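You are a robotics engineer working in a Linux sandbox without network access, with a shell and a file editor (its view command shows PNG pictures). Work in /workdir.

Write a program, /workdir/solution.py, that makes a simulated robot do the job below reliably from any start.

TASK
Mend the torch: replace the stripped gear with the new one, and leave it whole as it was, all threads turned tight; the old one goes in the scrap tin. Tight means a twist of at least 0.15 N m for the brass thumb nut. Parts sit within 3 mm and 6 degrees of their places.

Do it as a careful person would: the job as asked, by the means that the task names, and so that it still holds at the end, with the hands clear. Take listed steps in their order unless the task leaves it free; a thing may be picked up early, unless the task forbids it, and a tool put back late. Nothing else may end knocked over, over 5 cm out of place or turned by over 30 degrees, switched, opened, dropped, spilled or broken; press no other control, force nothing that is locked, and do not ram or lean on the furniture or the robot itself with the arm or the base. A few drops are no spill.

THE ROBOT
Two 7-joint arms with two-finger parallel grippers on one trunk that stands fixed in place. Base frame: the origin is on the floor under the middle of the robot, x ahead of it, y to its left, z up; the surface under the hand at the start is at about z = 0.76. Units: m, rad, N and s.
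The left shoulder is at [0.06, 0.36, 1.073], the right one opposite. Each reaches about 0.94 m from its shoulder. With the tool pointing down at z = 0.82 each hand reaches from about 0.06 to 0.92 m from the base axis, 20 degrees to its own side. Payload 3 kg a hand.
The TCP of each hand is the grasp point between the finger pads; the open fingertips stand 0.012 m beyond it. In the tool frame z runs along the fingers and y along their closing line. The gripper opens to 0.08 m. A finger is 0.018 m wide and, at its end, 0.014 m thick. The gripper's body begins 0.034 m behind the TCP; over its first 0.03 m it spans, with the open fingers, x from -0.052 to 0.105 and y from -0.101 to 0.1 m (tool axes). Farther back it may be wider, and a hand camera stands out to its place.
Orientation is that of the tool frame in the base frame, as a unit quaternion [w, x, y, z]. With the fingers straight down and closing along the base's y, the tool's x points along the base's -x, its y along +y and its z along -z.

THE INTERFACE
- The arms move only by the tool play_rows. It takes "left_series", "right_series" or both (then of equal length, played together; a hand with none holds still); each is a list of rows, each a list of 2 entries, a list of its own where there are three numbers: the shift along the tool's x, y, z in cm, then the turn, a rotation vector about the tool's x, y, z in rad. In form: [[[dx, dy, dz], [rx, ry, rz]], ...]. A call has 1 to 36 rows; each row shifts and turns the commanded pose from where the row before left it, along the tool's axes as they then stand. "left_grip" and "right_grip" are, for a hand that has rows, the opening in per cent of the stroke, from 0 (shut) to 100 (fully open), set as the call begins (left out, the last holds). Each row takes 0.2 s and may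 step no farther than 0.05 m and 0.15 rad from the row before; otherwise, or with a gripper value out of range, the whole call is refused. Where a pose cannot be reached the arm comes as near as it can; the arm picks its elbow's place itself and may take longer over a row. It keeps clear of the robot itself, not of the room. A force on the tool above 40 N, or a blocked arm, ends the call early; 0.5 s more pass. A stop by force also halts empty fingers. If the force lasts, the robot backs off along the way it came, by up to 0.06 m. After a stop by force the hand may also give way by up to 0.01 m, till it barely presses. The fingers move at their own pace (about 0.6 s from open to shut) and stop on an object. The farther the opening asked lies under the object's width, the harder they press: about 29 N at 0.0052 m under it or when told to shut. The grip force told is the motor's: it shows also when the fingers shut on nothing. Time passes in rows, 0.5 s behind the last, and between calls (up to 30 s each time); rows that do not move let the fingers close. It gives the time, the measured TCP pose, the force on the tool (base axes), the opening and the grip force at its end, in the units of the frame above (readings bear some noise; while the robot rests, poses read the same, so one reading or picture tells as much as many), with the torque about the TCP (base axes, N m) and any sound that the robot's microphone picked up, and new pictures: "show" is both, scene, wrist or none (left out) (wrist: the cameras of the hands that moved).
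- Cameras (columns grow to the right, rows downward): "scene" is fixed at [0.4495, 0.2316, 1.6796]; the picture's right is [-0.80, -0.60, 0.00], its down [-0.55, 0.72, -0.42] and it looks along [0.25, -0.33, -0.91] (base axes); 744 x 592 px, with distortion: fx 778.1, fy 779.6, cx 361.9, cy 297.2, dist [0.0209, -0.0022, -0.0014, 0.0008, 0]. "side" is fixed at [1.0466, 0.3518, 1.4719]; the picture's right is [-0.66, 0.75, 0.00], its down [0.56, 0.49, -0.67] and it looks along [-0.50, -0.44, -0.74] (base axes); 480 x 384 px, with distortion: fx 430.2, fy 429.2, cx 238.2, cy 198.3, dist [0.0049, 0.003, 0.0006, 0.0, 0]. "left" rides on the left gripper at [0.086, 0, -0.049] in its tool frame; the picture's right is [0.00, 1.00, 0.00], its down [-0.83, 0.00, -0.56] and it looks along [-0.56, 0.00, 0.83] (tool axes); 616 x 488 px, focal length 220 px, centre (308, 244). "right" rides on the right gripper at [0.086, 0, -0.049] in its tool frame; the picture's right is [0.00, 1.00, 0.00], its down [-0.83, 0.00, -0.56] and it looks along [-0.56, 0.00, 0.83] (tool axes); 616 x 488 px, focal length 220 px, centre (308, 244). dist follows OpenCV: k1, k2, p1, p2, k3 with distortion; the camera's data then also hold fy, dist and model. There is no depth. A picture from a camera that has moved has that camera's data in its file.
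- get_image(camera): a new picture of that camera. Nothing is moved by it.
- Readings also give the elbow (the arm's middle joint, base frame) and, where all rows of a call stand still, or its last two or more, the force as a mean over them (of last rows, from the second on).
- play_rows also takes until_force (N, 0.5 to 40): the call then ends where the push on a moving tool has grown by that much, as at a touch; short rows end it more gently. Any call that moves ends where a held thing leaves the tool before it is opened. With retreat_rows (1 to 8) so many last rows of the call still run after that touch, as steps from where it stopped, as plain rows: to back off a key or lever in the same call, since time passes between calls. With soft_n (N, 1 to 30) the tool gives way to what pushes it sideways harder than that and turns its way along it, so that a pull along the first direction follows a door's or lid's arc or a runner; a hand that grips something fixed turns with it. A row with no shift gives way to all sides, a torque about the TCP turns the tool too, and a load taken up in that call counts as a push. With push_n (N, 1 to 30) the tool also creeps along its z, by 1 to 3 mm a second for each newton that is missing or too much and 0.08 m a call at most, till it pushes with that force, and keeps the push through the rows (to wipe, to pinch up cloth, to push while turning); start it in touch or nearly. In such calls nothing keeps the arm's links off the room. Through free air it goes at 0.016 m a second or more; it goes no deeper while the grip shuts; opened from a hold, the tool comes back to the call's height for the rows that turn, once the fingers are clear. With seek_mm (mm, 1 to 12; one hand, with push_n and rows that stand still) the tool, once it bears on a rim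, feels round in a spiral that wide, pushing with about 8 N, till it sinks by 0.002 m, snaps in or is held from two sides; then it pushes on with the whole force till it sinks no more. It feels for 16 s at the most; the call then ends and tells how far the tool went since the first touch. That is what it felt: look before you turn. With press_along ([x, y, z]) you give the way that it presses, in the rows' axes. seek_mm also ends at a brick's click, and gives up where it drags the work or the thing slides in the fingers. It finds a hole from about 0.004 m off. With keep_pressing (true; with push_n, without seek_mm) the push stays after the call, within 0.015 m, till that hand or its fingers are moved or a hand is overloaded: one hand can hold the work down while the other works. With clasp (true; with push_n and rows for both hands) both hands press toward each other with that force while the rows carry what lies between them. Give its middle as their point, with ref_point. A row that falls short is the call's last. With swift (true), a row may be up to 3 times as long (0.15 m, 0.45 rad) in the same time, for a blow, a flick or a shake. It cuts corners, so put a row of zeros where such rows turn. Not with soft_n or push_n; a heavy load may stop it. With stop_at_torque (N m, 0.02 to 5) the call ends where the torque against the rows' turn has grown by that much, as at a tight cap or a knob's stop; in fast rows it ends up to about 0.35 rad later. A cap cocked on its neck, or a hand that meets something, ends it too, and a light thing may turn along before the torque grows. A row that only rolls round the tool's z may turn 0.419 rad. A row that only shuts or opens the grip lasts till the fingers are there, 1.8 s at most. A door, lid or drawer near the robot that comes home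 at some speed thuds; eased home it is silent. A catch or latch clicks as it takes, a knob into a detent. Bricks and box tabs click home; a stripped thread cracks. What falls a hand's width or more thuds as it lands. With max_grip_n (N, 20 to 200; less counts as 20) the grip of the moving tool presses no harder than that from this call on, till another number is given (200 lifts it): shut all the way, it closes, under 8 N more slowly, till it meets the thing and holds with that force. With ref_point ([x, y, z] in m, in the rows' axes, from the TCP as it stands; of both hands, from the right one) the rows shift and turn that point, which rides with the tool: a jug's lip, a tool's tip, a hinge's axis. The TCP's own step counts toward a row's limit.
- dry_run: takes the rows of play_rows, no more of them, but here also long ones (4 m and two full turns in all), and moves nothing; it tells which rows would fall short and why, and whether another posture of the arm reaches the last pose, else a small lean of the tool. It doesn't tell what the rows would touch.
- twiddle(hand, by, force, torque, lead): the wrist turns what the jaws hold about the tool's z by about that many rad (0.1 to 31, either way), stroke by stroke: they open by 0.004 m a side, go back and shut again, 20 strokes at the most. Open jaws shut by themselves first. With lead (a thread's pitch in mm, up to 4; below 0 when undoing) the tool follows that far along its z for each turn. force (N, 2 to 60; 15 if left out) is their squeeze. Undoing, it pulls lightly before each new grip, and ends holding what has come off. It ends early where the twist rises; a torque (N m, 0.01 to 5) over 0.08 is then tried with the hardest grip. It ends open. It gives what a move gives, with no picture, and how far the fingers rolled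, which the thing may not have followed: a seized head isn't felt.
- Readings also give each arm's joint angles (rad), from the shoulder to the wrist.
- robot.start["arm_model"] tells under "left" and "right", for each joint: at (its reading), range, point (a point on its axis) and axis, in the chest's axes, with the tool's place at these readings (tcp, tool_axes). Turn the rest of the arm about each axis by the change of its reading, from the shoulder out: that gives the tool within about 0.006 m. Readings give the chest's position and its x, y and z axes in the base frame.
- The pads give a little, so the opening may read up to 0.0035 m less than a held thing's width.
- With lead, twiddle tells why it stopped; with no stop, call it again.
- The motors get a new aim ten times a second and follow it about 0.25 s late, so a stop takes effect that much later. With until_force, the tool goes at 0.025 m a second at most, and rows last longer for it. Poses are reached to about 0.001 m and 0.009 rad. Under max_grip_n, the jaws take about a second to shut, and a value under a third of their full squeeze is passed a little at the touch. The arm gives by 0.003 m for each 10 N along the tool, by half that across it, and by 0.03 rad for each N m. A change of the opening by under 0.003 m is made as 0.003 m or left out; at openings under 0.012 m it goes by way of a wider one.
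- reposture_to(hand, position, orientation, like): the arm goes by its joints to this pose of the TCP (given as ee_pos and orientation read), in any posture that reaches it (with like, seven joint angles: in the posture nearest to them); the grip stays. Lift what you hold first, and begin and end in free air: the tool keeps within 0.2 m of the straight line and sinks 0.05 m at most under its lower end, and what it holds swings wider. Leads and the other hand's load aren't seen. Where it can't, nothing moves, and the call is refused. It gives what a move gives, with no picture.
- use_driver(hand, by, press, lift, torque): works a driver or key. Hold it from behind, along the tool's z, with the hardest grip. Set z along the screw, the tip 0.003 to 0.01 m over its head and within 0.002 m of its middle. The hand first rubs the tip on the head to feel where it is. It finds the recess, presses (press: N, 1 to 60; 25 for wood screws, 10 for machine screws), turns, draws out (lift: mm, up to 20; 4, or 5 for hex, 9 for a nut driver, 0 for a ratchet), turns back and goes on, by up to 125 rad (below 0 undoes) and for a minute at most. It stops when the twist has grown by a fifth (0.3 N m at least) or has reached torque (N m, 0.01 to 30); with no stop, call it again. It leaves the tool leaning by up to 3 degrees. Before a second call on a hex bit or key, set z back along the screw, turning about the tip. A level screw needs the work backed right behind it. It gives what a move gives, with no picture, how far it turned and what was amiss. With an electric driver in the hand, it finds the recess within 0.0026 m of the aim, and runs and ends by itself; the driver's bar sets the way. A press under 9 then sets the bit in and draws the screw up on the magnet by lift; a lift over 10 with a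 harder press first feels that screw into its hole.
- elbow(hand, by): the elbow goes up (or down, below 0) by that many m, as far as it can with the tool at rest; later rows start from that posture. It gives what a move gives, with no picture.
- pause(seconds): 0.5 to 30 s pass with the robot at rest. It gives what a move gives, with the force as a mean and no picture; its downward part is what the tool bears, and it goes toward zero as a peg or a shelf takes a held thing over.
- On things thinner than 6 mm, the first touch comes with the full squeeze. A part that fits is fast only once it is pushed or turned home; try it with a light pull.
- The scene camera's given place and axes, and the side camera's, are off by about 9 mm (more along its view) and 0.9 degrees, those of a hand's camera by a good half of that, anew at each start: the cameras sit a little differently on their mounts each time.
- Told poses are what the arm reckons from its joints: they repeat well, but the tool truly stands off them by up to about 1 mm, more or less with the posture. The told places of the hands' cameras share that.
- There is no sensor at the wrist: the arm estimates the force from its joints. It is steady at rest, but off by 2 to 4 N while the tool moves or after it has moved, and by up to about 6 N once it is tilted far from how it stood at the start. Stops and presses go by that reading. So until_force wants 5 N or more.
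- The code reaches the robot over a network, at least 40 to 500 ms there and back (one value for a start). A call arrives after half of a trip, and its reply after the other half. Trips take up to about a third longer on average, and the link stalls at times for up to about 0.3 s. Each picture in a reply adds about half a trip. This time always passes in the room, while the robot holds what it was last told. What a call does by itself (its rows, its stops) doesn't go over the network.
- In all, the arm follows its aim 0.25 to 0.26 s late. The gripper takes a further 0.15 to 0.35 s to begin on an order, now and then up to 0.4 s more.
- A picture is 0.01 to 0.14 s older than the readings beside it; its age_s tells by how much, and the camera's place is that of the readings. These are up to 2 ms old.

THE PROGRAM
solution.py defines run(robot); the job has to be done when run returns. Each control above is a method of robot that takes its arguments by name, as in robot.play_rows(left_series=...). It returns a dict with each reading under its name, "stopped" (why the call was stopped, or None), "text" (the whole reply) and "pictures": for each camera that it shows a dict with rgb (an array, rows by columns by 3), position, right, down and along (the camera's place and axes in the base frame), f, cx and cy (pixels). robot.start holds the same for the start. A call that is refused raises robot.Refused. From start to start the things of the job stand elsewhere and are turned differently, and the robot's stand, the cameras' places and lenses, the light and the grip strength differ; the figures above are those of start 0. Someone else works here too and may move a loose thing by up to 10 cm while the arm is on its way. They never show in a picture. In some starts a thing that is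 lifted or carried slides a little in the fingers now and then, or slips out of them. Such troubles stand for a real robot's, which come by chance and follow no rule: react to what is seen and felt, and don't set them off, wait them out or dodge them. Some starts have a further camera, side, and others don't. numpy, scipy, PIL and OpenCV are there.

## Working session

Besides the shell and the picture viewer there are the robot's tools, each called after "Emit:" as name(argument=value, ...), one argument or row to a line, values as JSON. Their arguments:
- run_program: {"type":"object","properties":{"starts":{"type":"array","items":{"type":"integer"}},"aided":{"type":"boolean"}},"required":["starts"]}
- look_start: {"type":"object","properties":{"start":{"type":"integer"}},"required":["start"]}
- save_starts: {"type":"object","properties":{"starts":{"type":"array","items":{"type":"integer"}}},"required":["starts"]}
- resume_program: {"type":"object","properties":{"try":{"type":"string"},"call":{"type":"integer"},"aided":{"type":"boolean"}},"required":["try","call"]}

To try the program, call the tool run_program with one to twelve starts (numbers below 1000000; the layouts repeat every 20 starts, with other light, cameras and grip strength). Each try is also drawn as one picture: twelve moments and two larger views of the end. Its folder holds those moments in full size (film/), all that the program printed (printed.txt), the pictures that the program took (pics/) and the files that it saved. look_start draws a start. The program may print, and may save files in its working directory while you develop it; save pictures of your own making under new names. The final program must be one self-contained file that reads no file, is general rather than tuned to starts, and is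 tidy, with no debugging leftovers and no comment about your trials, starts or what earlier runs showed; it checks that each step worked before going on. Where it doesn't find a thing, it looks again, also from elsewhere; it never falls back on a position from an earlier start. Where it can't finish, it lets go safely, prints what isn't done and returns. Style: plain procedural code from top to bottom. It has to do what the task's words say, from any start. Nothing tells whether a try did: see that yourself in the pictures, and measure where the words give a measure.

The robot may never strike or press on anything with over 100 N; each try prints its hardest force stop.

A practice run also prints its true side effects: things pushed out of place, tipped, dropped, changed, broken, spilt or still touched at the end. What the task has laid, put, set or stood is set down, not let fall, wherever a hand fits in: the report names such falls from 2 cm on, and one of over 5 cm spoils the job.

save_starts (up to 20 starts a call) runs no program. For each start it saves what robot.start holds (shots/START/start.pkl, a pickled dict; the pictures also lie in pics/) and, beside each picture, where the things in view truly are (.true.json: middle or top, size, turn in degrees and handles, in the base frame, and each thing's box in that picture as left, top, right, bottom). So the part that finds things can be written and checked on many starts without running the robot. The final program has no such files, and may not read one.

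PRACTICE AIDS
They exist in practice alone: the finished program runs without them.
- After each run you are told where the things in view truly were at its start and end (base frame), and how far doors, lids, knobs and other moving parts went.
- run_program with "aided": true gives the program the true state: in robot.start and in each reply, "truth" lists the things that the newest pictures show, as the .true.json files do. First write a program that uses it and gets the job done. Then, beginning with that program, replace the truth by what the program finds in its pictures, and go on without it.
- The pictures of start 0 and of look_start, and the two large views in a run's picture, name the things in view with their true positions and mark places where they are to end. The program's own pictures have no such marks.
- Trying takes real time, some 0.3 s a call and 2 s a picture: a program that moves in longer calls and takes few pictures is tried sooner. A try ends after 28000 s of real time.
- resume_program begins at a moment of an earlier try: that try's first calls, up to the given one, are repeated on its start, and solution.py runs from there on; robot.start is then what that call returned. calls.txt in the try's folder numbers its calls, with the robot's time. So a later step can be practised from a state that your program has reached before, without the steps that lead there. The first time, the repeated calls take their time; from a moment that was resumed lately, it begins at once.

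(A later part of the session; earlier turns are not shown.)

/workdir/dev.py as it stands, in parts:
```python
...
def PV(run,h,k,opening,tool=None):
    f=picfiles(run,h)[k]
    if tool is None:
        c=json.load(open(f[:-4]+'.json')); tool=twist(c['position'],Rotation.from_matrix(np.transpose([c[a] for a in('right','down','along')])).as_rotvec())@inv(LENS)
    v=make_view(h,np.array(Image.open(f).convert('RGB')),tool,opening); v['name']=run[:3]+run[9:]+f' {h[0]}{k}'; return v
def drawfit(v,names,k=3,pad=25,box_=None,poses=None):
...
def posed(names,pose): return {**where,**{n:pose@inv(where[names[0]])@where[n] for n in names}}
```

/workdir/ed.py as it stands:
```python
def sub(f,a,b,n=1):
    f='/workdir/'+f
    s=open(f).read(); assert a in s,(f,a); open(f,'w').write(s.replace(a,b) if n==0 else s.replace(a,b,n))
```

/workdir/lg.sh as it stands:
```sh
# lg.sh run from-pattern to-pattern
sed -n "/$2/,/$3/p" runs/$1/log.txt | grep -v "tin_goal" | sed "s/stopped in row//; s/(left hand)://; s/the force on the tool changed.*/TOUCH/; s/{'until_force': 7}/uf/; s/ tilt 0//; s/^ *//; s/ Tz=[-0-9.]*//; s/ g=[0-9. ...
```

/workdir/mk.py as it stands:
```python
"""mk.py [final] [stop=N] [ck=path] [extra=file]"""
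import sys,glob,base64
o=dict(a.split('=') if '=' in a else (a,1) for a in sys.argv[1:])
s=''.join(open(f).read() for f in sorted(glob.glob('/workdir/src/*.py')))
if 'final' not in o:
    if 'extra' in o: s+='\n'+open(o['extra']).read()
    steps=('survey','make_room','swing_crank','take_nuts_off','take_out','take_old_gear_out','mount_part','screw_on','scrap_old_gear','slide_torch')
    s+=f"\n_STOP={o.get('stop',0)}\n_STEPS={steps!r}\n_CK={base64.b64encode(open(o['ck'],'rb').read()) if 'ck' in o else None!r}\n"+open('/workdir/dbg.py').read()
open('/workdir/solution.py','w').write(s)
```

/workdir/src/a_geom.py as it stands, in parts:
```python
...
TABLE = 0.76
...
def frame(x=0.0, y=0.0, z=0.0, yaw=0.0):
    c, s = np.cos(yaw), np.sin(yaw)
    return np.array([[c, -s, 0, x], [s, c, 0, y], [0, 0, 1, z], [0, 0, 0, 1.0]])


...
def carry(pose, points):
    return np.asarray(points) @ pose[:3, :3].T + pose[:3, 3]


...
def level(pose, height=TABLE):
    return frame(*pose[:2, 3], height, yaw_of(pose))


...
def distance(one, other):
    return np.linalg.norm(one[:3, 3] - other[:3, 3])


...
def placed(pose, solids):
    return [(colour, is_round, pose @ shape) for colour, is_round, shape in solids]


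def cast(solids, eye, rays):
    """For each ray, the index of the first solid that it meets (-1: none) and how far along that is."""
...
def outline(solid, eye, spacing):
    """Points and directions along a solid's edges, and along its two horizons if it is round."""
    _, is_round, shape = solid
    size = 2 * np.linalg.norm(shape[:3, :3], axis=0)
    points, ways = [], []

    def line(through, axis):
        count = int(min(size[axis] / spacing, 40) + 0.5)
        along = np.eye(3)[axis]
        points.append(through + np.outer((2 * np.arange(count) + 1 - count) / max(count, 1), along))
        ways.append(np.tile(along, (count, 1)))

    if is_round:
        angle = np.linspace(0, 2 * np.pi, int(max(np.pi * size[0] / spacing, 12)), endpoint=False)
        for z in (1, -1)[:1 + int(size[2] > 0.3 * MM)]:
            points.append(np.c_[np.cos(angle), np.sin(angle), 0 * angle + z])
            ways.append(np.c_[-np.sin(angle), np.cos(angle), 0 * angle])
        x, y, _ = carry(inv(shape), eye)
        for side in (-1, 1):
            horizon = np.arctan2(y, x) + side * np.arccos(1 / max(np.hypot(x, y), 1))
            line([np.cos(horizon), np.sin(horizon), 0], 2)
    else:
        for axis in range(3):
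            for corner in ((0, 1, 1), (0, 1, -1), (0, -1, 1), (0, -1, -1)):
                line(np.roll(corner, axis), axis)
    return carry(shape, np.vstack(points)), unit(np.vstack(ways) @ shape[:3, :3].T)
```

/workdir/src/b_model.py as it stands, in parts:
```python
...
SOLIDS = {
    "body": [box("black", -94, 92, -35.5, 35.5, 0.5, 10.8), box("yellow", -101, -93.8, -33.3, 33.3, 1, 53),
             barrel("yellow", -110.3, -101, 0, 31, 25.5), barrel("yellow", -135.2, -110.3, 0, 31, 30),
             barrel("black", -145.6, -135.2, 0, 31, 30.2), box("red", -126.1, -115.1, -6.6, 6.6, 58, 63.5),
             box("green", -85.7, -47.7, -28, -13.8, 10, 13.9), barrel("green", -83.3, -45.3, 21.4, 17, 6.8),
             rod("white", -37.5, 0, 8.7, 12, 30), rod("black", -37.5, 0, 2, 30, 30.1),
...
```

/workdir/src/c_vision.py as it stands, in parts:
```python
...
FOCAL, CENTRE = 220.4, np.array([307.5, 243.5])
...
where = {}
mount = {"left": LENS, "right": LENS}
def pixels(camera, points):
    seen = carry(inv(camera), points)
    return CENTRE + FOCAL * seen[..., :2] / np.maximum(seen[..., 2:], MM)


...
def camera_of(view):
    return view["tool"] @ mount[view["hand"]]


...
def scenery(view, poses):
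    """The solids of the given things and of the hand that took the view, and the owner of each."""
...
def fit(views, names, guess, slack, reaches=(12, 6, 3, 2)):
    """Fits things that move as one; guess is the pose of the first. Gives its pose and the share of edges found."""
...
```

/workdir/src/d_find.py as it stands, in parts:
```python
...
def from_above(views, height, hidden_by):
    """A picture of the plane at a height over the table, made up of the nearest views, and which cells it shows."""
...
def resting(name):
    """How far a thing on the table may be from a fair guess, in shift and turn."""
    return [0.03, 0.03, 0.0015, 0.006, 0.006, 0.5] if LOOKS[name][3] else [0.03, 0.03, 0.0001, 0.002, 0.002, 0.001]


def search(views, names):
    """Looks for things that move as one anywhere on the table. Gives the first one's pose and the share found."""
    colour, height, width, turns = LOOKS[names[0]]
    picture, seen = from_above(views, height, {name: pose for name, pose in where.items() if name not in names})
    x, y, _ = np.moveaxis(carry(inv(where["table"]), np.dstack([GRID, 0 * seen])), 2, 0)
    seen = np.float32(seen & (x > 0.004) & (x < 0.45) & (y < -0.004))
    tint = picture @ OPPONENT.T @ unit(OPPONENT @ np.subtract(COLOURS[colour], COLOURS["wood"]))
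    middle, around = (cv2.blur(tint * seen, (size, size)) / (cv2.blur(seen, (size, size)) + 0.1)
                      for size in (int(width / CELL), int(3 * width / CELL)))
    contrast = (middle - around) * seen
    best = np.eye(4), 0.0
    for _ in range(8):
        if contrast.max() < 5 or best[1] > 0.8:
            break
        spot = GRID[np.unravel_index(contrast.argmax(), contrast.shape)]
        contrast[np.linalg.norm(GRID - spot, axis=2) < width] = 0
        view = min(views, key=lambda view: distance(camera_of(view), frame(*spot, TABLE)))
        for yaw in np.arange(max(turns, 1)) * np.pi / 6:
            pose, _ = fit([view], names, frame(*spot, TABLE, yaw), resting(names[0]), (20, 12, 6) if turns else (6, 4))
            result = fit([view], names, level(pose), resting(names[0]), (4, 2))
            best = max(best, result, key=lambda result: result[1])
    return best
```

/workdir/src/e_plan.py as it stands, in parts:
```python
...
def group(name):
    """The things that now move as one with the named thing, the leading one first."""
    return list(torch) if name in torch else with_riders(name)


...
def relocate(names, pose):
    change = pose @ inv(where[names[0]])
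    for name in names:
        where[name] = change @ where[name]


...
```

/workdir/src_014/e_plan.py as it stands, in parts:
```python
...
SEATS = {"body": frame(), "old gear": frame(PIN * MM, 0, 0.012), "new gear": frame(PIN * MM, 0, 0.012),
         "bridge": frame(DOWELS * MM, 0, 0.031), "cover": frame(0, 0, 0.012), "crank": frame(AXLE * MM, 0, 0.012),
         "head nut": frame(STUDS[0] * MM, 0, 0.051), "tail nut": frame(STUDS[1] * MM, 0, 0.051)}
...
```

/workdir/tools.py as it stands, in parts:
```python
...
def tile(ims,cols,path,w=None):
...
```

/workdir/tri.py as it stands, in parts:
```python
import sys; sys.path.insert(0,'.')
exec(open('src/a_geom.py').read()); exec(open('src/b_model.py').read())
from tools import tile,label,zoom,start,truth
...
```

```bash
cd /workdir && python3 - <<'E'
from ed import sub
d='src/d_find.py'
sub(d,'''def search(views, names):''','''def in_sight(view, name, pose, others):
    """The part of a thing that would show in a view, neither cut off nor hidden by the hand or by other things."""
    camera = camera_of(view)
    eye = camera[:3, 3]
    points = np.vstack([outline(solid, eye, 0.01)[0] for solid in placed(pose, SOLIDS[name])])
    clear = cast(scenery(view, others)[0], eye, points - eye)[1] > 1
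    return np.mean(clear & (abs(pixels(camera, points) - CENTRE) < CENTRE).all(1))


def search(views, names):''')
sub(d,'''    picture, seen = from_above(views, height, {name: pose for name, pose in where.items() if name not in names})
''','''    others = {name: pose for name, pose in where.items() if name not in (*names, "table")}
    picture, seen = from_above(views, height, others)
''')
sub(d,'(x < 0.45)','(x < 0.36)')
sub(d,'''        view = min(views, key=lambda view: distance(camera_of(view), frame(*spot, TABLE)))
        for yaw in np.arange(max(turns, 1)) * np.pi / 6:
            pose, _ = fit([view], names, frame(*spot, TABLE, yaw), resting(names[0]), (20, 12, 6) if turns else (6, 4))
            result = fit([view], names, level(pose), resting(names[0]), (4, 2))
            best = max(best, result, key=lambda result: result[1])
''','''        seed = frame(*spot, TABLE)
        view = max(views, key=lambda view: in_sight(view, names[0], seed, others) / distance(camera_of(view), seed))
        for yaw in np.arange(max(turns, 1)) * np.pi / 6:
            pose, _ = fit([view], names, seed @ frame(yaw=yaw), resting(names[0]), (20, 12, 6) if turns else (6, 4))
            pose, share = fit([view], names, level(pose), resting(names[0]), (4, 2))
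            share *= min(in_sight(view, names[0], pose, others) / 0.6, 1)
            best = max(best, (pose, share), key=lambda result: result[1])
''')
E
cat > t10.py <<'E'
from dev import *
for run in sorted(glob.glob('runs/'+sys.argv[1])):
    run=run[5:]
    if not os.path.exists(f'runs/{run}/ck1.pkl'): continue
    c=pickle.load(open(f'runs/{run}/ck1.pkl','rb')); where.clear(); where.update({n:frame(z=-10)@SEATS[n] for n in torch}); where.update({n:c['where'][n] for n in('table','leaflet')}); mount.update(c['mount'])
    s=int(run.split('start')[1]); T=json.load(open(glob.glob(f'shots/{s%20}/pics/*scene.true.json')[0]))['things']
    vs=[PV(run,'right',k,w) for k,w in enumerate((.075,.05,.03))]+[PV(run,'left',1+k,w) for k,w in enumerate((.075,.05,.03))]
    o=[]
    for n,tn in (('body','torch body'),('tin','scrap tin'),('new gear','new gear')):
        t=time.time(); p,q=search(vs,group(n)); where.setdefault(n,p); relocate(group(n),p); tr=[x for x in T if x['name']==tn]
        o.append('%s %.2f %s %.0fs'%(n,q,((carry(p,[-.027*(n=='body'),0,0])[:2]-tr[0]['centre'][:2])*1e3).round() if tr else '?',time.time()-t))
    print(run,*o,flush=True)
E
export OMP_NUM_THREADS=1; python3 t10.py '012*' > /tmp/o1 & python3 t10.py '014*' > /tmp/o2; wait; cat /tmp/o1 /tmp/o2
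```

```text
012_start0 body 0.93 [-3. -1.] 4s tin 0.83 [ 2. -1.] 0s new gear 1.00 [0. 0.] 0s
012_start1 body 0.98 [1. 2.] 2s tin 1.00 [ 7. -0.] 0s new gear 1.00 [3. 0.] 0s
012_start10 body 0.97 [-1.  0.] 4s tin 1.00 [ 3. -0.] 1s new gear 1.00 [-1.  1.] 0s
012_start11 body 0.93 [-1.  1.] 4s tin 0.85 [ 3. -0.] 1s new gear 1.00 [ 2. -0.] 0s
012_start12 body 0.99 [ 1. -1.] 3s tin 0.98 [ 4. -0.] 1s new gear 1.00 [ 2. -0.] 0s
012_start3 body 0.99 [1. 0.] 3s tin 0.86 [3. 0.] 1s new gear 0.98 [1. 0.] 0s
012_start7 body 1.00 [-0. -0.] 4s tin 1.00 [ 2. -0.] 1s new gear 0.72 [1. 0.] 1s
014_start1 body 0.97 [1. 1.] 1s tin 1.00 [7. 0.] 0s new gear 1.00 [3. 1.] 0s
014_start13 body 0.97 [2. 1.] 2s tin 0.93 [ 3. -0.] 0s new gear 0.71 [ 1. -0.] 0s
014_start14 body 0.99 [1. 2.] 1s tin 0.98 [3. 1.] 0s new gear 0.98 [0. 1.] 0s
014_start2 body 1.00 [2. 1.] 4s tin 0.89 [ 4. -1.] 1s new gear 0.98 [3. 1.] 0s
014_start3 body 0.99 [1. 0.] 3s tin 0.83 [3. 0.] 1s new gear 0.96 [2. 0.] 0s
014_start4 body 0.99 [ 1. -1.] 2s tin 1.00 [2. 2.] 1s new gear 1.00 [1. 1.] 0s
014_start6 body 0.98 [2. 1.] 1s tin 0.95 [ 5. -2.] 1s new gear 0.98 [ 2. -2.] 0s
014_start7 body 0.97 [-0. -0.] 4s tin 1.00 [2. 0.] 1s new gear 0.70 [2. 0.] 1s
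014_start8 body 0.98 [ 0. -0.] 4s tin 1.00 [ 5. -2.] 1s new gear 1.00 [ 1. -0.] 0s
014_start9 body 0.98 [ 2. -0.] 3s tin 0.82 [ 3. -0.] 1s new gear 0.98 [2. 0.] 0s
```

```bash
cd /workdir && cat > t11.py <<'E'
from dev import *
ims=[]
for run in ('014_start13','014_start7','012_start7'):
  c=pickle.load(open(f'runs/{run}/ck1.pkl','rb')); where.clear(); where.update(c['where']); mount.update(c['mount'])
  vs=[PV(run,'right',k,w) for k,w in enumerate((.075,.05,.03))]+[PV(run,'left',1+k,w) for k,w in enumerate((.075,.05,.03))]
  for v in vs[:4]:
    p,q=fit([v],['new gear'],where['new gear'],resting('new gear'),(4,2)); s=in_sight(v,'new gear',p,{n:where[n] for n in torch})
    print(run,'%.2f %.2f %.2f'%(q,s,distance(camera_of(v),p)))
    v['name']='%.2f'%q; ims.append(cv2.resize(drawfit(v,['new gear'],k=5,pad=12,poses=posed(['new gear'],p)),(280,280)))
tile(ims,6,'v/a.png')
E
python3 t11.py
```

```text
014_start13 0.86 1.00 0.44
014_start13 0.83 1.00 0.39
014_start13 0.71 1.00 0.38
014_start13 0.93 1.00 0.41
014_start7 0.98 1.00 0.40
014_start7 0.90 1.00 0.34
014_start7 0.70 1.00 0.33
014_start7 0.94 1.00 0.37
012_start7 0.92 1.00 0.40
012_start7 0.73 1.00 0.34
012_start7 0.70 1.00 0.33
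012_start7 1.00 1.00 0.36
```

View /workdir/v/a.png

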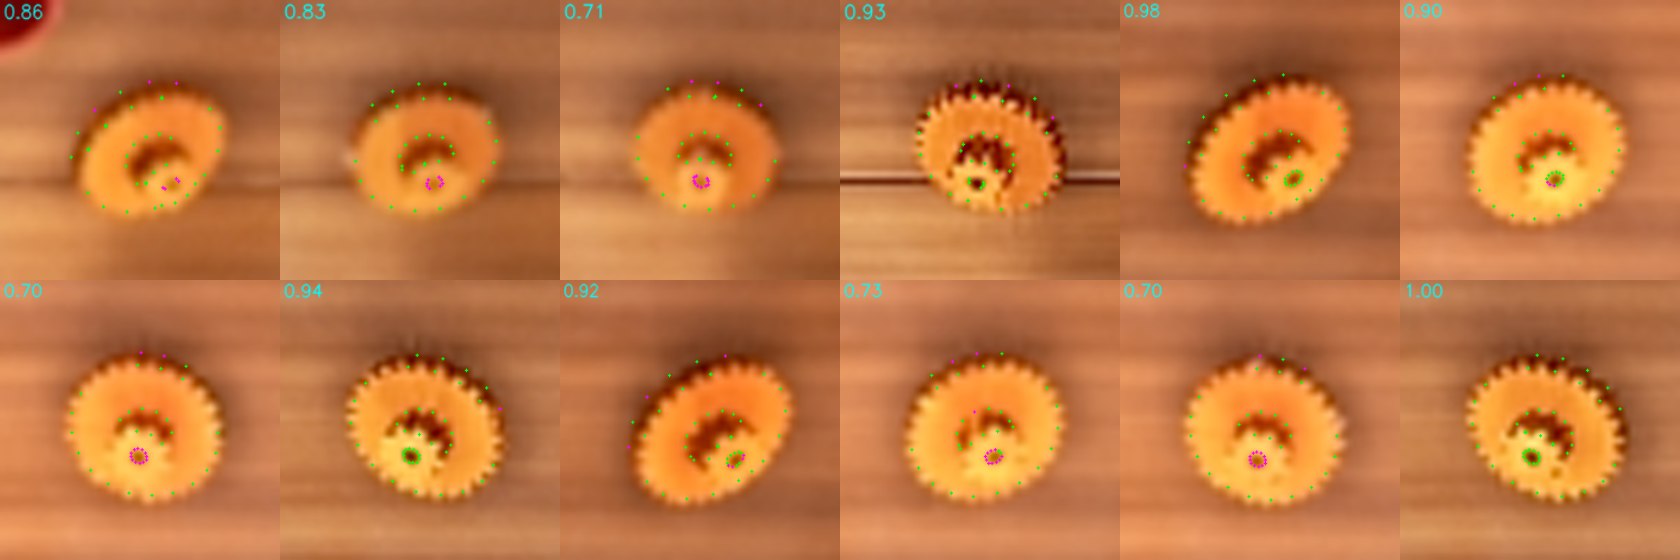

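```bash
cd /workdir && python3 - <<'E'
from ed import sub
sub('src/a_geom.py','int(max(np.pi * size[0] / spacing, 12))','int(np.pi * size[0] / spacing) + 3')
E
export OMP_NUM_THREADS=1; python3 t10.py '012*' > /tmp/o1 & python3 t10.py '014*' > /tmp/o2; wait; cat /tmp/o1 /tmp/o2 | awk '{print $1,$3,$(NF-4),$(NF-3),$(NF-2)}' | paste - - -; python3 mock.py 3 | cut -c1-200; python3 mk.py
```

```text
012_start0 0.96 1.00 [ 1.	012_start1 0.98 1.00 [ 3.	012_start10 0.97 gear 1.00 [-1.
012_start11 0.96 1.00 [ 1.	012_start12 1.00 1.00 [ 2.	012_start3 0.98 gear 0.98 [1.
012_start7 1.00 0.85 [ 1.	014_start1 0.99 gear 1.00 [3.	014_start13 0.97 0.84 [ 1.
014_start14 0.98 gear 1.00 [0.	014_start2 1.00 gear 0.97 [2.	014_start3 0.98 gear 0.95 [1.
014_start4 0.99 gear 0.98 [1.	014_start6 0.98 0.97 [ 2.	014_start7 0.97 gear 0.81 [1.
014_start8 0.98 gear 1.00 [0.	014_start9 0.98 gear 0.95 [2.	
3 shift[0. 0.]22 4.6 l:head nut(0.564,0.339,90)7 4.6 l:tail nut(0.639,-0.041,120)7 l:cover(0.639,0.419,-90)10 l:bridge(0.594,-0.001,-150)8 TIN l 16 Done. 
     gap 4 crank grasp:left:cover; reach 7 set_down:left:tail nut; calls 313 looks 100 rows 1943 top 0.092 11s
```

Emit:
run_program(
  starts=[21,25,26,30,31,32,35,36,37,38,39,40],
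  aided=true,
)

```text
start 21: the program ran to its end; ended at 303 s after 144 calls; force stops 0; side effects: none; picture: runs/016_start21/film.png
truly, at the start (base frame, m): torch body middle [0.812, 0.136, 0.792], turned -92.0 degrees; new gear middle [0.822, -0.119, 0.769], turned -92.0 degrees; torch cover middle [0.811, 0.109, 0.798], turned -92.0 degrees; brass thumb nut middle [0.813, 0.169, 0.818], turned -92.0 degrees; brass thumb nut middle [0.808, 0.03, 0.818], turned -92.0 degrees; torch crank middle [0.809, 0.068, 0.842], turned -92.0 degrees; scrap top [0.926, -0.14, 0.764], turned 49.0 degrees
truly, at the end (base frame, m): torch body middle [0.789, 0.154, 0.792], turned -87.0 degrees; new gear middle [0.728, -0.054, 0.769], turned -92.0 degrees; big black gear middle [0.792, 0.1, 0.808], turned 6.0 degrees; torch cover middle [0.79, 0.127, 0.798], turned -87.0 degrees; brass thumb nut middle [0.818, 0.407, 0.767], turned 175.0 degrees; brass thumb nut middle [0.794, 0.047, 0.818], turned -82.0 degrees; torch crank middle [0.807, 0.102, 0.842], turned 6.0 degrees; scrap top [0.926, -0.14, 0.764], turned 49.0 degrees; leaflet middle [0.991, 0.145, 0.905], turned -90.0 degrees; scrap tin middle [0.926, -0.14, 0.771], turned 49.0 degrees; marmalade jar middle [1.13, 0.05, 0.822], turned -90.0 degrees; pepper mill middle [1.12, -0.15, 0.85], turned 90.0 degrees; salt shaker middle [1.14, -0.07, 0.804], turned 90.0 degrees
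truly, parts that move: dial turns from 0 (shut) to 355 (open) degrees: 0 at the start, 0 to 0 on the way, 0 at the end
Not done: there is no room to turn the tail nut

start 25: the program ran to its end; ended at 804 s after 453 calls; force stops 0; side effects: none; picture: runs/016_start25/film.png
truly, at the start (base frame, m): torch body middle [0.653, 0.167, 0.792], turned -69.0 degrees; new gear middle [0.594, -0.044, 0.769], turned -79.0 degrees; torch cover middle [0.662, 0.142, 0.798], turned -69.0 degrees; brass thumb nut middle [0.641, 0.197, 0.818], turned -69.0 degrees; brass thumb nut middle [0.691, 0.068, 0.818], turned -69.0 degrees; torch crank middle [0.678, 0.103, 0.842], turned -69.0 degrees; scrap top [0.728, -0.044, 0.764], turned -128.0 degrees; scrap tin middle [0.728, -0.044, 0.771], turned -128.0 degrees; leaflet middle [0.819, 0.24, 0.905], turned -90.0 degrees
truly, at the end (base frame, m): torch body middle [0.625, 0.181, 0.792], turned -60.0 degrees; small white gear middle [0.62, 0.19, 0.781], turned -59.0 degrees; new gear middle [0.634, 0.166, 0.781], turned -81.0 degrees; blue gear bridge middle [0.579, 0.087, 0.767], turned -1.0 degrees; torch cover middle [0.654, 0.348, 0.786], turned -60.0 degrees; brass thumb nut middle [0.58, 0.348, 0.767], turned 24.0 degrees; brass thumb nut middle [0.58, 0.007, 0.767], turned 35.0 degrees; torch crank middle [0.68, 0.334, 0.826], turned 35.0 degrees; stripped gear middle [0.723, -0.04, 0.773], turned 60.0 degrees; scrap top [0.727, -0.043, 0.764], turned -128.0 degrees; leaflet middle [0.819, 0.24, 0.905], turned -90.0 degrees
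truly, parts that move: dial turns from 0 (shut) to 355 (open) degrees: 0 at the start, 0 to 0 on the way, 0 at the end; table spoon drawer slides from 0 (shut) to 160 (open) mm: 0 at the start, 0 to 0 on the way, 0 at the end
Not done: the new gear could not be picked up

start 26: the program ran to its end; ended at 592 s after 320 calls; force stops 0; side effects: none; picture: runs/016_start26/film.png
truly, at the start (base frame, m): torch body middle [0.703, 0.248, 0.792], turned -103.0 degrees; new gear middle [0.657, -0.023, 0.769], turned 133.0 degrees; torch cover middle [0.697, 0.222, 0.798], turned -103.0 degrees; brass thumb nut middle [0.711, 0.28, 0.818], turned -103.0 degrees; brass thumb nut middle [0.679, 0.144, 0.818], turned -103.0 degrees; torch crank middle [0.688, 0.181, 0.842], turned -103.0 degrees; scrap top [0.656, -0.154, 0.764], turned -121.0 degrees; scrap tin middle [0.656, -0.154, 0.771], turned -121.0 degrees
truly, at the end (base frame, m): torch body middle [0.708, 0.261, 0.792], turned -100.0 degrees; small white gear middle [0.71, 0.271, 0.781], turned -100.0 degrees; new gear middle [0.705, 0.243, 0.781], turned 56.0 degrees; blue gear bridge middle [0.628, 0.227, 0.767], turned 180.0 degrees; torch cover middle [0.718, 0.428, 0.786], turned 0.0 degrees; brass thumb nut middle [0.629, 0.047, 0.767], turned 117.0 degrees; brass thumb nut middle [0.719, 0.008, 0.767], turned 110.0 degrees; torch crank middle [0.744, 0.443, 0.826], turned 94.0 degrees; stripped gear middle [0.704, -0.074, 0.769], turned -30.0 degrees; scrap top [0.656, -0.154, 0.764], turned -121.0 degrees; scrap tin middle [0.656, -0.154, 0.771], turned -121.0 degrees
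truly, parts that move: dial turns from 0 (shut) to 355 (open) degrees: 0 at the start, 0 to 0 on the way, 0 at the end
Not done: the new gear could not be picked up

start 30: the program ran to its end; ended at 2074 s after 1252 calls; force stops 0; side effects: none; picture: runs/016_start30/film.png
truly, at the start (base frame, m): torch body middle [0.643, 0.251, 0.792], turned -53.0 degrees; new gear middle [0.696, 0.083, 0.769], turned 149.0 degrees; torch cover middle [0.659, 0.23, 0.798], turned -53.0 degrees; brass thumb nut middle [0.624, 0.277, 0.818], turned -53.0 degrees; brass thumb nut middle [0.707, 0.166, 0.818], turned -53.0 degrees; torch crank middle [0.684, 0.196, 0.842], turned -53.0 degrees; scrap top [0.646, -0.179, 0.764], turned 0.0 degrees; scrap tin middle [0.646, -0.179, 0.771], turned 0.0 degrees; leaflet middle [0.841, 0.115, 0.905], turned -92.0 degrees; pepper mill middle [0.97, -0.15, 0.85], turned 90.0 degrees; salt shaker middle [0.99, -0.07, 0.804], turned 90.0 degrees; marmalade jar middle [0.98, 0.05, 0.822], turned -90.0 degrees; sugar bowl lid middle [0.98, -0.35, 0.836], turned 90.0 degrees
truly, at the end (base frame, m): torch body middle [0.64, 0.249, 0.792], turned -40.0 degrees; new gear middle [0.653, 0.238, 0.781], turned 119.0 degrees; torch cover middle [0.661, 0.232, 0.798], turned -40.0 degrees; brass thumb nut middle [0.615, 0.27, 0.818], turned -38.0 degrees; brass thumb nut middle [0.721, 0.18, 0.818], turned -95.0 degrees; torch crank middle [0.693, 0.205, 0.842], turned -40.0 degrees; stripped gear middle [0.642, -0.175, 0.773], turned -120.0 degrees; scrap top [0.646, -0.179, 0.764], turned 0.0 degrees; scrap tin middle [0.646, -0.179, 0.771], turned 0.0 degrees
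truly, parts that move: dial turns from 0 (shut) to 355 (open) degrees: 0 at the start, 0 to 0 on the way, 0 at the end
Done.

start 31: the program ran to its end; ended at 1160 s after 767 calls; force stops 0; side effects: none; picture: runs/016_start31/film.png
truly, at the start (base frame, m): torch body middle [0.666, 0.153, 0.792], turned -68.0 degrees; new gear middle [0.694, -0.015, 0.769], turned -123.0 degrees; torch cover middle [0.677, 0.128, 0.798], turned -68.0 degrees; brass thumb nut middle [0.654, 0.183, 0.818], turned -68.0 degrees; brass thumb nut middle [0.707, 0.055, 0.818], turned -68.0 degrees; torch crank middle [0.692, 0.09, 0.842], turned -68.0 degrees; scrap top [0.729, -0.18, 0.764], turned -56.0 degrees; scrap tin middle [0.729, -0.18, 0.771], turned -56.0 degrees; dial middle [0.87, 0.42, 0.808], turned to 0.0 degrees (shut 0.0, open 355.0); kitchen timer middle [0.87, 0.42, 0.777], turned -110.0 degrees; leaflet middle [0.841, 0.111, 0.905], turned -91.0 degrees
truly, at the end (base frame, m): torch body middle [0.729, 0.136, 0.792], turned -120.0 degrees; new gear middle [0.721, 0.121, 0.781], turned 85.0 degrees; big black gear middle [0.702, 0.09, 0.808], turned -23.0 degrees; torch cover middle [0.715, 0.112, 0.798], turned -120.0 degrees; brass thumb nut middle [0.746, 0.164, 0.818], turned 130.0 degrees; brass thumb nut middle [0.675, 0.044, 0.818], turned -137.0 degrees; torch crank middle [0.716, 0.083, 0.842], turned -23.0 degrees; stripped gear middle [0.654, -0.132, 0.769], turned -60.0 degrees; scrap top [0.729, -0.18, 0.764], turned -56.0 degrees
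truly, parts that move: dial turns from 0 (shut) to 355 (open) degrees: 0 at the start, 0 to 0 on the way, 0 at the end
Not done: the tail nut is not between the fingers

start 32: the program ran to its end; ended at 660 s after 348 calls; force stops 0; side effects: none; picture: runs/016_start32/film.png
truly, at the start (base frame, m): torch body middle [0.694, 0.121, 0.792], turned -108.0 degrees; new gear middle [0.764, -0.094, 0.769], turned 109.0 degrees; torch cover middle [0.686, 0.096, 0.798], turned -108.0 degrees; brass thumb nut middle [0.704, 0.152, 0.818], turned -108.0 degrees; brass thumb nut middle [0.661, 0.02, 0.818], turned -108.0 degrees; torch crank middle [0.673, 0.056, 0.842], turned -108.0 degrees; scrap top [0.679, -0.135, 0.764], turned 102.0 degrees; scrap tin middle [0.679, -0.135, 0.771], turned 102.0 degrees
truly, at the end (base frame, m): torch body middle [0.701, 0.129, 0.792], turned -102.0 degrees; small white gear middle [0.703, 0.139, 0.781], turned -102.0 degrees; new gear middle [0.698, 0.112, 0.781], turned 26.0 degrees; blue gear bridge middle [0.768, 0.072, 0.767], turned 0.0 degrees; torch cover middle [0.707, 0.332, 0.786], turned 180.0 degrees; brass thumb nut middle [0.715, 0.273, 0.767], turned 135.0 degrees; brass thumb nut middle [0.619, -0.148, 0.767], turned 93.0 degrees; torch crank middle [0.681, 0.316, 0.826], turned -86.0 degrees; stripped gear middle [0.677, -0.132, 0.773], turned -45.0 degrees; scrap top [0.679, -0.135, 0.764], turned 102.0 degrees
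truly, parts that move: dial turns from 0 (shut) to 355 (open) degrees: 0 at the start, 0 to 0 on the way, 0 at the end; table spoon drawer slides from 0 (shut) to 160 (open) mm: 0 at the start, 0 to 0 on the way, 0 at the end
Not done: the new gear could not be picked up

start 35: the program ran to its end; ended at 607 s after 323 calls; force stops 0; side effects: none; picture: runs/016_start35/film.png
truly, at the start (base frame, m): torch body middle [0.791, 0.158, 0.792], turned -95.0 degrees; new gear middle [0.704, 0.106, 0.769], turned 151.0 degrees; torch cover middle [0.789, 0.131, 0.798], turned -95.0 degrees; brass thumb nut middle [0.794, 0.191, 0.818], turned -95.0 degrees; brass thumb nut middle [0.782, 0.052, 0.818], turned -95.0 degrees; torch crank middle [0.785, 0.089, 0.842], turned -95.0 degrees; scrap top [0.842, -0.078, 0.764], turned 18.0 degrees; scrap tin middle [0.842, -0.078, 0.771], turned 18.0 degrees
truly, at the end (base frame, m): torch body middle [0.776, 0.173, 0.792], turned -87.0 degrees; small white gear middle [0.775, 0.183, 0.781], turned -89.0 degrees; new gear middle [0.776, 0.155, 0.781], turned 128.0 degrees; blue gear bridge middle [0.702, 0.171, 0.767], turned -24.0 degrees; torch cover middle [0.695, 0.399, 0.786], turned -90.0 degrees; brass thumb nut middle [0.769, 0.4, 0.767], turned 173.0 degrees; brass thumb nut middle [0.678, 0.039, 0.767], turned 84.0 degrees; torch crank middle [0.71, 0.373, 0.826], turned 4.0 degrees; stripped gear middle [0.756, 0.1, 0.781], turned -110.0 degrees; scrap top [0.842, -0.078, 0.764], turned 18.0 degrees
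truly, parts that move: dial turns from 0 (shut) to 355 (open) degrees: 0 at the start, 0 to 0 on the way, 0 at the end
Not done: the new gear could not be picked up

start 36: the program ran to its end; ended at 984 s after 436 calls; force stops 0; side effects: none; picture: runs/016_start36/film.png
truly, at the start (base frame, m): torch body middle [0.782, 0.15, 0.792], turned -103.0 degrees; new gear middle [0.793, -0.051, 0.769], turned 42.0 degrees; torch cover middle [0.776, 0.124, 0.798], turned -103.0 degrees; brass thumb nut middle [0.789, 0.182, 0.818], turned -103.0 degrees; brass thumb nut middle [0.758, 0.047, 0.818], turned -103.0 degrees; torch crank middle [0.766, 0.083, 0.842], turned -103.0 degrees; scrap top [0.809, -0.158, 0.764], turned -171.0 degrees; scrap tin middle [0.809, -0.158, 0.771], turned -171.0 degrees; leaflet middle [0.947, 0.08, 0.905], turned -89.0 degrees; dial middle [0.97, 0.42, 0.808], turned to 0.0 degrees (shut 0.0, open 355.0)
truly, at the end (base frame, m): torch body middle [0.789, 0.201, 0.792], turned 139.0 degrees; new gear middle [0.776, 0.212, 0.781], turned -116.0 degrees; torch cover middle [0.769, 0.22, 0.798], turned 139.0 degrees; brass thumb nut middle [0.814, 0.18, 0.818], turned 110.0 degrees; brass thumb nut middle [0.678, 0.007, 0.767], turned 125.0 degrees; torch crank middle [0.737, 0.228, 0.842], turned -145.0 degrees; stripped gear middle [0.677, -0.111, 0.769], turned -90.0 degrees; scrap top [0.809, -0.158, 0.764], turned -171.0 degrees
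truly, parts that move: dial turns from 0 (shut) to 355 (open) degrees: 0 at the start, 0 to 0 on the way, 0 at the end
Not done: the head nut is not between the fingers

start 37: the program ran to its end; ended at 780 s after 469 calls; force stops 0; side effects: none; picture: runs/016_start37/film.png
truly, at the start (base frame, m): torch body middle [0.601, 0.15, 0.792], turned -87.0 degrees; new gear middle [0.75, -0.086, 0.769], turned -98.0 degrees; torch cover middle [0.602, 0.123, 0.798], turned -87.0 degrees; brass thumb nut middle [0.599, 0.182, 0.818], turned -87.0 degrees; brass thumb nut middle [0.607, 0.043, 0.818], turned -87.0 degrees; torch crank middle [0.605, 0.081, 0.842], turned -87.0 degrees; scrap top [0.733, -0.188, 0.764], turned -105.0 degrees; leaflet middle [0.739, 0.21, 0.905], turned -92.0 degrees; scrap tin middle [0.733, -0.188, 0.771], turned -105.0 degrees
truly, at the end (base frame, m): torch body middle [0.569, 0.159, 0.792], turned -82.0 degrees; small white gear middle [0.568, 0.169, 0.781], turned -82.0 degrees; new gear middle [0.572, 0.141, 0.781], turned -85.0 degrees; blue gear bridge middle [0.624, -0.133, 0.767], turned -120.0 degrees; torch cover middle [0.594, 0.388, 0.786], turned -90.0 degrees; brass thumb nut middle [0.579, -0.172, 0.767], turned 83.0 degrees; brass thumb nut middle [0.579, -0.052, 0.767], turned 130.0 degrees; torch crank middle [0.61, 0.363, 0.826], turned 5.0 degrees; stripped gear middle [0.579, -0.232, 0.769], turned -86.0 degrees; scrap top [0.733, -0.188, 0.764], turned -105.0 degrees; leaflet middle [0.739, 0.21, 0.905], turned -92.0 degrees
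truly, parts that move: dial turns from 0 (shut) to 355 (open) degrees: 0 at the start, 0 to 0 on the way, 0 at the end
Not done: the new gear could not be picked up

start 38: the program ran to its end; ended at 585 s after 318 calls; force stops 0; side effects: none; picture: runs/016_start38/film.png
truly, at the start (base frame, m): torch body middle [0.756, 0.085, 0.792], turned -114.0 degrees; new gear middle [0.755, -0.131, 0.769], turned -90.0 degrees; torch cover middle [0.745, 0.06, 0.798], turned -114.0 degrees; brass thumb nut middle [0.77, 0.115, 0.818], turned -114.0 degrees; brass thumb nut middle [0.713, -0.012, 0.818], turned -114.0 degrees; torch crank middle [0.728, 0.022, 0.842], turned -114.0 degrees; scrap top [0.846, -0.28, 0.764], turned 162.0 degrees; scrap tin middle [0.846, -0.28, 0.771], turned 162.0 degrees
truly, at the end (base frame, m): torch body middle [0.759, 0.091, 0.792], turned -109.0 degrees; small white gear middle [0.763, 0.1, 0.781], turned -109.0 degrees; new gear middle [0.753, 0.074, 0.781], turned -153.0 degrees; blue gear bridge middle [0.678, 0.111, 0.767], turned 0.0 degrees; torch cover middle [0.769, 0.291, 0.786], turned -30.0 degrees; brass thumb nut middle [0.679, 0.271, 0.767], turned 116.0 degrees; brass thumb nut middle [0.814, 0.351, 0.767], turned 142.0 degrees; torch crank middle [0.799, 0.292, 0.826], turned 65.0 degrees; stripped gear middle [0.678, 0.19, 0.769], turned 0.0 degrees; scrap top [0.846, -0.28, 0.764], turned 162.0 degrees
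truly, parts that move: dial turns from 0 (shut) to 355 (open) degrees: 0 at the start, 0 to 0 on the way, 0 at the end
Not done: the new gear could not be picked up

start 39: the program ran to its end; ended at 673 s after 330 calls; force stops 0; side effects: none; picture: runs/016_start39/film.png
truly, at the start (base frame, m): torch body middle [0.807, 0.296, 0.792], turned -96.0 degrees; new gear middle [0.769, -0.047, 0.769], turned 42.0 degrees; torch cover middle [0.804, 0.269, 0.798], turned -96.0 degrees; brass thumb nut middle [0.811, 0.328, 0.818], turned -96.0 degrees; brass thumb nut middle [0.796, 0.19, 0.818], turned -96.0 degrees; torch crank middle [0.8, 0.227, 0.842], turned -96.0 degrees; scrap top [0.811, 0.09, 0.764], turned 111.0 degrees; scrap tin middle [0.811, 0.09, 0.771], turned 111.0 degrees
truly, at the end (base frame, m): torch body middle [0.812, 0.31, 0.792], turned -91.0 degrees; small white gear middle [0.812, 0.32, 0.781], turned -92.0 degrees; new gear middle [0.812, 0.292, 0.781], turned -4.0 degrees; blue gear bridge middle [0.728, 0.278, 0.767], turned -180.0 degrees; torch cover middle [0.787, 0.478, 0.786], turned -180.0 degrees; brass thumb nut middle [0.729, 0.078, 0.767], turned 117.0 degrees; brass thumb nut middle [0.714, 0.198, 0.767], turned 81.0 degrees; torch crank middle [0.762, 0.463, 0.826], turned -86.0 degrees; stripped gear middle [0.806, 0.092, 0.773], turned -30.0 degrees; scrap top [0.811, 0.09, 0.764], turned 111.0 degrees
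truly, parts that move: dial turns from 0 (shut) to 355 (open) degrees: 0 at the start, 0 to 0 on the way, 0 at the end
Not done: the new gear could not be picked up

start 40: the program ran to its end; ended at 817 s after 462 calls; force stops 0; side effects: none; picture: runs/016_start40/film.png
truly, at the start (base frame, m): torch body middle [0.712, 0.036, 0.792], turned -77.0 degrees; new gear middle [0.607, 0.001, 0.769], turned -3.0 degrees; torch cover middle [0.719, 0.01, 0.798], turned -77.0 degrees; brass thumb nut middle [0.705, 0.068, 0.818], turned -77.0 degrees; brass thumb nut middle [0.737, -0.068, 0.818], turned -77.0 degrees; torch crank middle [0.728, -0.031, 0.842], turned -77.0 degrees; scrap top [0.673, -0.212, 0.764], turned -117.0 degrees; scrap tin middle [0.673, -0.212, 0.771], turned -117.0 degrees; dial middle [0.92, 0.37, 0.808], turned to 0.0 degrees (shut 0.0, open 355.0); leaflet middle [0.883, 0.051, 0.905], turned -93.0 degrees; kitchen timer middle [0.92, 0.37, 0.777], turned -110.0 degrees
truly, at the end (base frame, m): torch body middle [0.704, 0.042, 0.792], turned -72.0 degrees; small white gear middle [0.7, 0.051, 0.781], turned -72.0 degrees; new gear middle [0.709, 0.025, 0.781], turned -104.0 degrees; blue gear bridge middle [0.644, -0.08, 0.767], turned -30.0 degrees; torch cover middle [0.719, 0.221, 0.786], turned -60.0 degrees; brass thumb nut middle [0.643, 0.22, 0.767], turned 45.0 degrees; brass thumb nut middle [0.763, 0.281, 0.767], turned 112.0 degrees; torch crank middle [0.744, 0.206, 0.826], turned 35.0 degrees; stripped gear middle [0.629, -0.159, 0.769], turned -30.0 degrees; scrap top [0.673, -0.212, 0.764], turned -117.0 degrees; scrap tin middle [0.673, -0.212, 0.771], turned -117.0 degrees
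truly, parts that move: dial turns from 0 (shut) to 355 (open) degrees: 0 at the start, 0 to 0 on the way, 0 at the end; table spoon drawer slides from 0 (shut) to 160 (open) mm: 0 at the start, 0 to 0 on the way, 0 at the end
Not done: the new gear could not be picked up
```

```bash
cd /workdir; for s in 25 26 32 35 37 38 39 40 30; do echo == $s; bash lg.sh 016_start$s "> insert new gear" "> pick" 150 | grep -v "^look" | tail -9 | grep "fit\|search\|uf"; done
```

```text
== 25
#387 [697] l n=1 uf (634.5 162.6 813.0 y-61.6) F=[0.5, -1.3, 2.1] w=0.011 
#388 [699] l n=6 uf (634.2 162.6 793.9 y-61.1) F=[-1.4, -0.3, 6.6] w=0.011 
fit@389 new gear q=0.85 (633.7 162.7 771.8 y-61.0) d=[-0. 0. -0.4 -0.1 -0.4 0. ] err [-1.3 0.7 -0.2] 
fit@392 body q=0.79 (638.6 153.6 759.6 y-61.3) d=[ 0.9 0.1 -0.4 -0.5 -2.3 1.4] err [-0.4 -0.7 -0.4] -0.3
fit@393 new gear q=0.89 (632.6 164.9 775.4 y-60.9) d=[-3.5 0.2 3.4 7.1 7.6 -0. ] err [-2.4 2.9 3.4] 
== 26
#254 [502] l n=1 uf (702.7 237.0 814.1 y-99.2) F=[-0.6, -0.4, 2.1] w=0.0115 
#255 [504] l n=6 uf (703.6 237.5 794.3 y-99.7) F=[-0.2, 2.1, 2.0] w=0.011 STOP: 6 TOUCH
fit@256 new gear q=0.64 (701.8 237.7 771.0 y-99.6) d=[-0. 0. -1.3 -0.1 -1. 0. ] err [-0.2 1.7 -1. ] 
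fit@259 body q=0.78 (699.8 229.1 760.2 y-99.9) d=[-0.8 -0.6 0.2 -1.4 1.3 -7. ] err [0.4 0.7 0.2] 0.1
fit@260 new gear q=0.95 (702.0 241.6 776.9 y-100.0) d=[-3.6 -0.3 5.4 9.9 -8.1 -0.1] err [1. 4.6 4.9] 
== 32
#282 [566] l n=1 uf (694.7 109.7 814.4 y-102.3) F=[0.2, -0.5, -0.3] w=0.0117 
#283 [568] l n=6 uf (695.5 111.0 794.1 y-101.8) F=[0.1, -0.7, 1.2] w=0.0117 STOP: 6 TOUCH
fit@284 new gear q=0.79 (694.8 110.6 771.9 y-101.9) d=[-0. -0. 0.5 -0.1 -0.5 -0. ] err [-0.2 0.6 -0.1] 
fit@287 body q=0.84 (692.8 100.7 759.5 y-102.3) d=[ 0.3 -0. -0.5 -1.1 -1.1 -0.1] err [-0.5 0.1 -0.5] -0.3
fit@288 new gear q=0.92 (695.5 112.8 774.8 y-101.8) d=[-2.8 -0.2 2.7 2.6 -8.4 0.1] err [0.5 2.8 2.8] 
== 35
#257 [506] l n=1 uf (774.8 144.9 813.0 y-87.2) F=[-1.0, -0.5, 1.2] w=0.0115 
#258 [508] l n=6 uf (775.5 143.8 793.3 y-87.7) F=[0.4, 0.1, 2.8] w=0.0115 
fit@259 new gear q=0.67 (775.5 144.4 771.1 y-87.7) d=[-0. -0. -0.8 -0. -0.7 -0. ] err [-0.5 0.4 -0.9] 
fit@262 body q=0.79 (775.9 134.3 759.9 y-87.5) d=[ 0.9 0.3 -0.1 1.1 -2.9 1.3] err [-0.3 -0.7 -0.2] 0.5
fit@263 new gear q=0.95 (775.7 147.4 776.1 y-87.7) d=[ -4. -0. 6.2 -5.8 -27.9 -0.2] err [-0.3 3.4 4.1] 
== 37
#403 [688] l n=1 uf (572.4 135.5 814.3 y-80.8) F=[-1.9, -1.7, 0.8] w=0.0116 
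#404 [691] l n=6 uf (571.5 135.0 794.6 y-80.8) F=[-0.4, 1.0, 2.6] w=0.0116 STOP: 6 TOUCH
fit@405 new gear q=0.71 (571.3 135.3 771.2 y-81.1) d=[-0. -0. -0.4 0.1 -0.9 0. ] err [-0.7 1.3 -0.8] 
fit@408 body q=0.80 (573.2 125.0 759.4 y-81.4) d=[ 1. -0.1 -0.6 -0.8 0.8 -2.5] err [-0.8 -0.3 -0.6] -0.4
fit@409 new gear q=0.98 (571.1 137.2 775.4 y-81.6) d=[ -3. 0.1 4.4 6.6 -15.2 0.6] err [-0.9 3.2 3.4] 
== 38
#252 [491] l n=1 uf (747.7 72.4 813.3 y-111.2) F=[-1.5, -1.4, -1.0] w=0.0117 
#253 [493] l n=6 uf (747.8 72.1 793.8 y-110.6) F=[-1.0, 0.1, 4.5] w=0.0117 
fit@254 new gear q=0.69 (747.5 71.1 772.4 y-110.4) d=[ 0. -0. 0.1 0. -0.6 0. ] err [0.5 1.1 0.4] 
fit@257 body q=0.84 (743.5 61.9 759.5 y-110.8) d=[ 0.8 -0. -0.5 0. -2.9 -1.6] err [ 0.1 0.2 -0.6] 0.2
fit@258 new gear q=0.93 (748.3 74.3 775.4 y-110.5) d=[-3.7 -0.4 3.3 6.9 10.5 0.5] err [1.3 4.3 3.4] 
== 39
#264 [565] l n=1 uf (807.8 286.2 812.8 y-91.1) F=[0.7, 1.4, 0.6] w=0.0118 
#265 [567] l n=6 uf (806.9 286.9 793.6 y-91.1) F=[0.9, -0.3, 2.2] w=0.0118 
fit@266 new gear q=0.73 (807.0 286.2 770.9 y-90.9) d=[-0. -0. -1.1 0. -0.6 0. ] err [-0. -0.8 -1.1] 
fit@269 body q=0.77 (807.0 276.5 759.9 y-91.0) d=[ 0.2 -0.4 -0.1 -0.8 -0.4 -3. ] err [-0.5 -1.5 -0.2] -0.0
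fit@270 new gear q=0.91 (807.1 289.7 775.8 y-91.1) d=[ -3.4 0.3 6.3 13.3 -19.2 -0.1] err [0.1 2.7 3.8] 
== 40
#396 [709] l n=1 uf (707.7 24.2 813.6 y-71.3) F=[0.6, -0.4, 2.2] w=0.0114 
#397 [711] l n=6 uf (707.9 23.2 794.5 y-71.8) F=[0.8, -0.5, 3.6] w=0.0114 
fit@398 new gear q=0.72 (708.3 23.4 772.2 y-71.4) d=[-0. -0. -0.3 0. -0. 0. ] err [ 0.3 -0.6 0.2] 
fit@401 body q=0.75 (711.1 14.4 760.9 y-71.1) d=[ 0.1 -0.4 0.9 -0. 1.1 -1.8] err [ 0.3 -1.1 0.9] -0.1
fit@402 new gear q=0.87 (707.3 25.5 775.7 y-71.4) d=[ -2.3 0.2 4.4 -3.5 -20.2 -0.2] err [-0.7 1.5 3.7] 
== 30
fit@593 body q=0.84 (663.7 244.6 759.6 y-43.4) d=[ 1. 0.6 -0.4 -2.9 -2.6 2.9] err [ 0.1 0.2 -0.4] -0.4
fit@594 new gear q=0.98 (657.7 251.5 771.7 y-44.0) d=[-0.3 0.3 1.6 11.5 28.2 -1.4] err [ 0.7 0.5 -0.3] 
```

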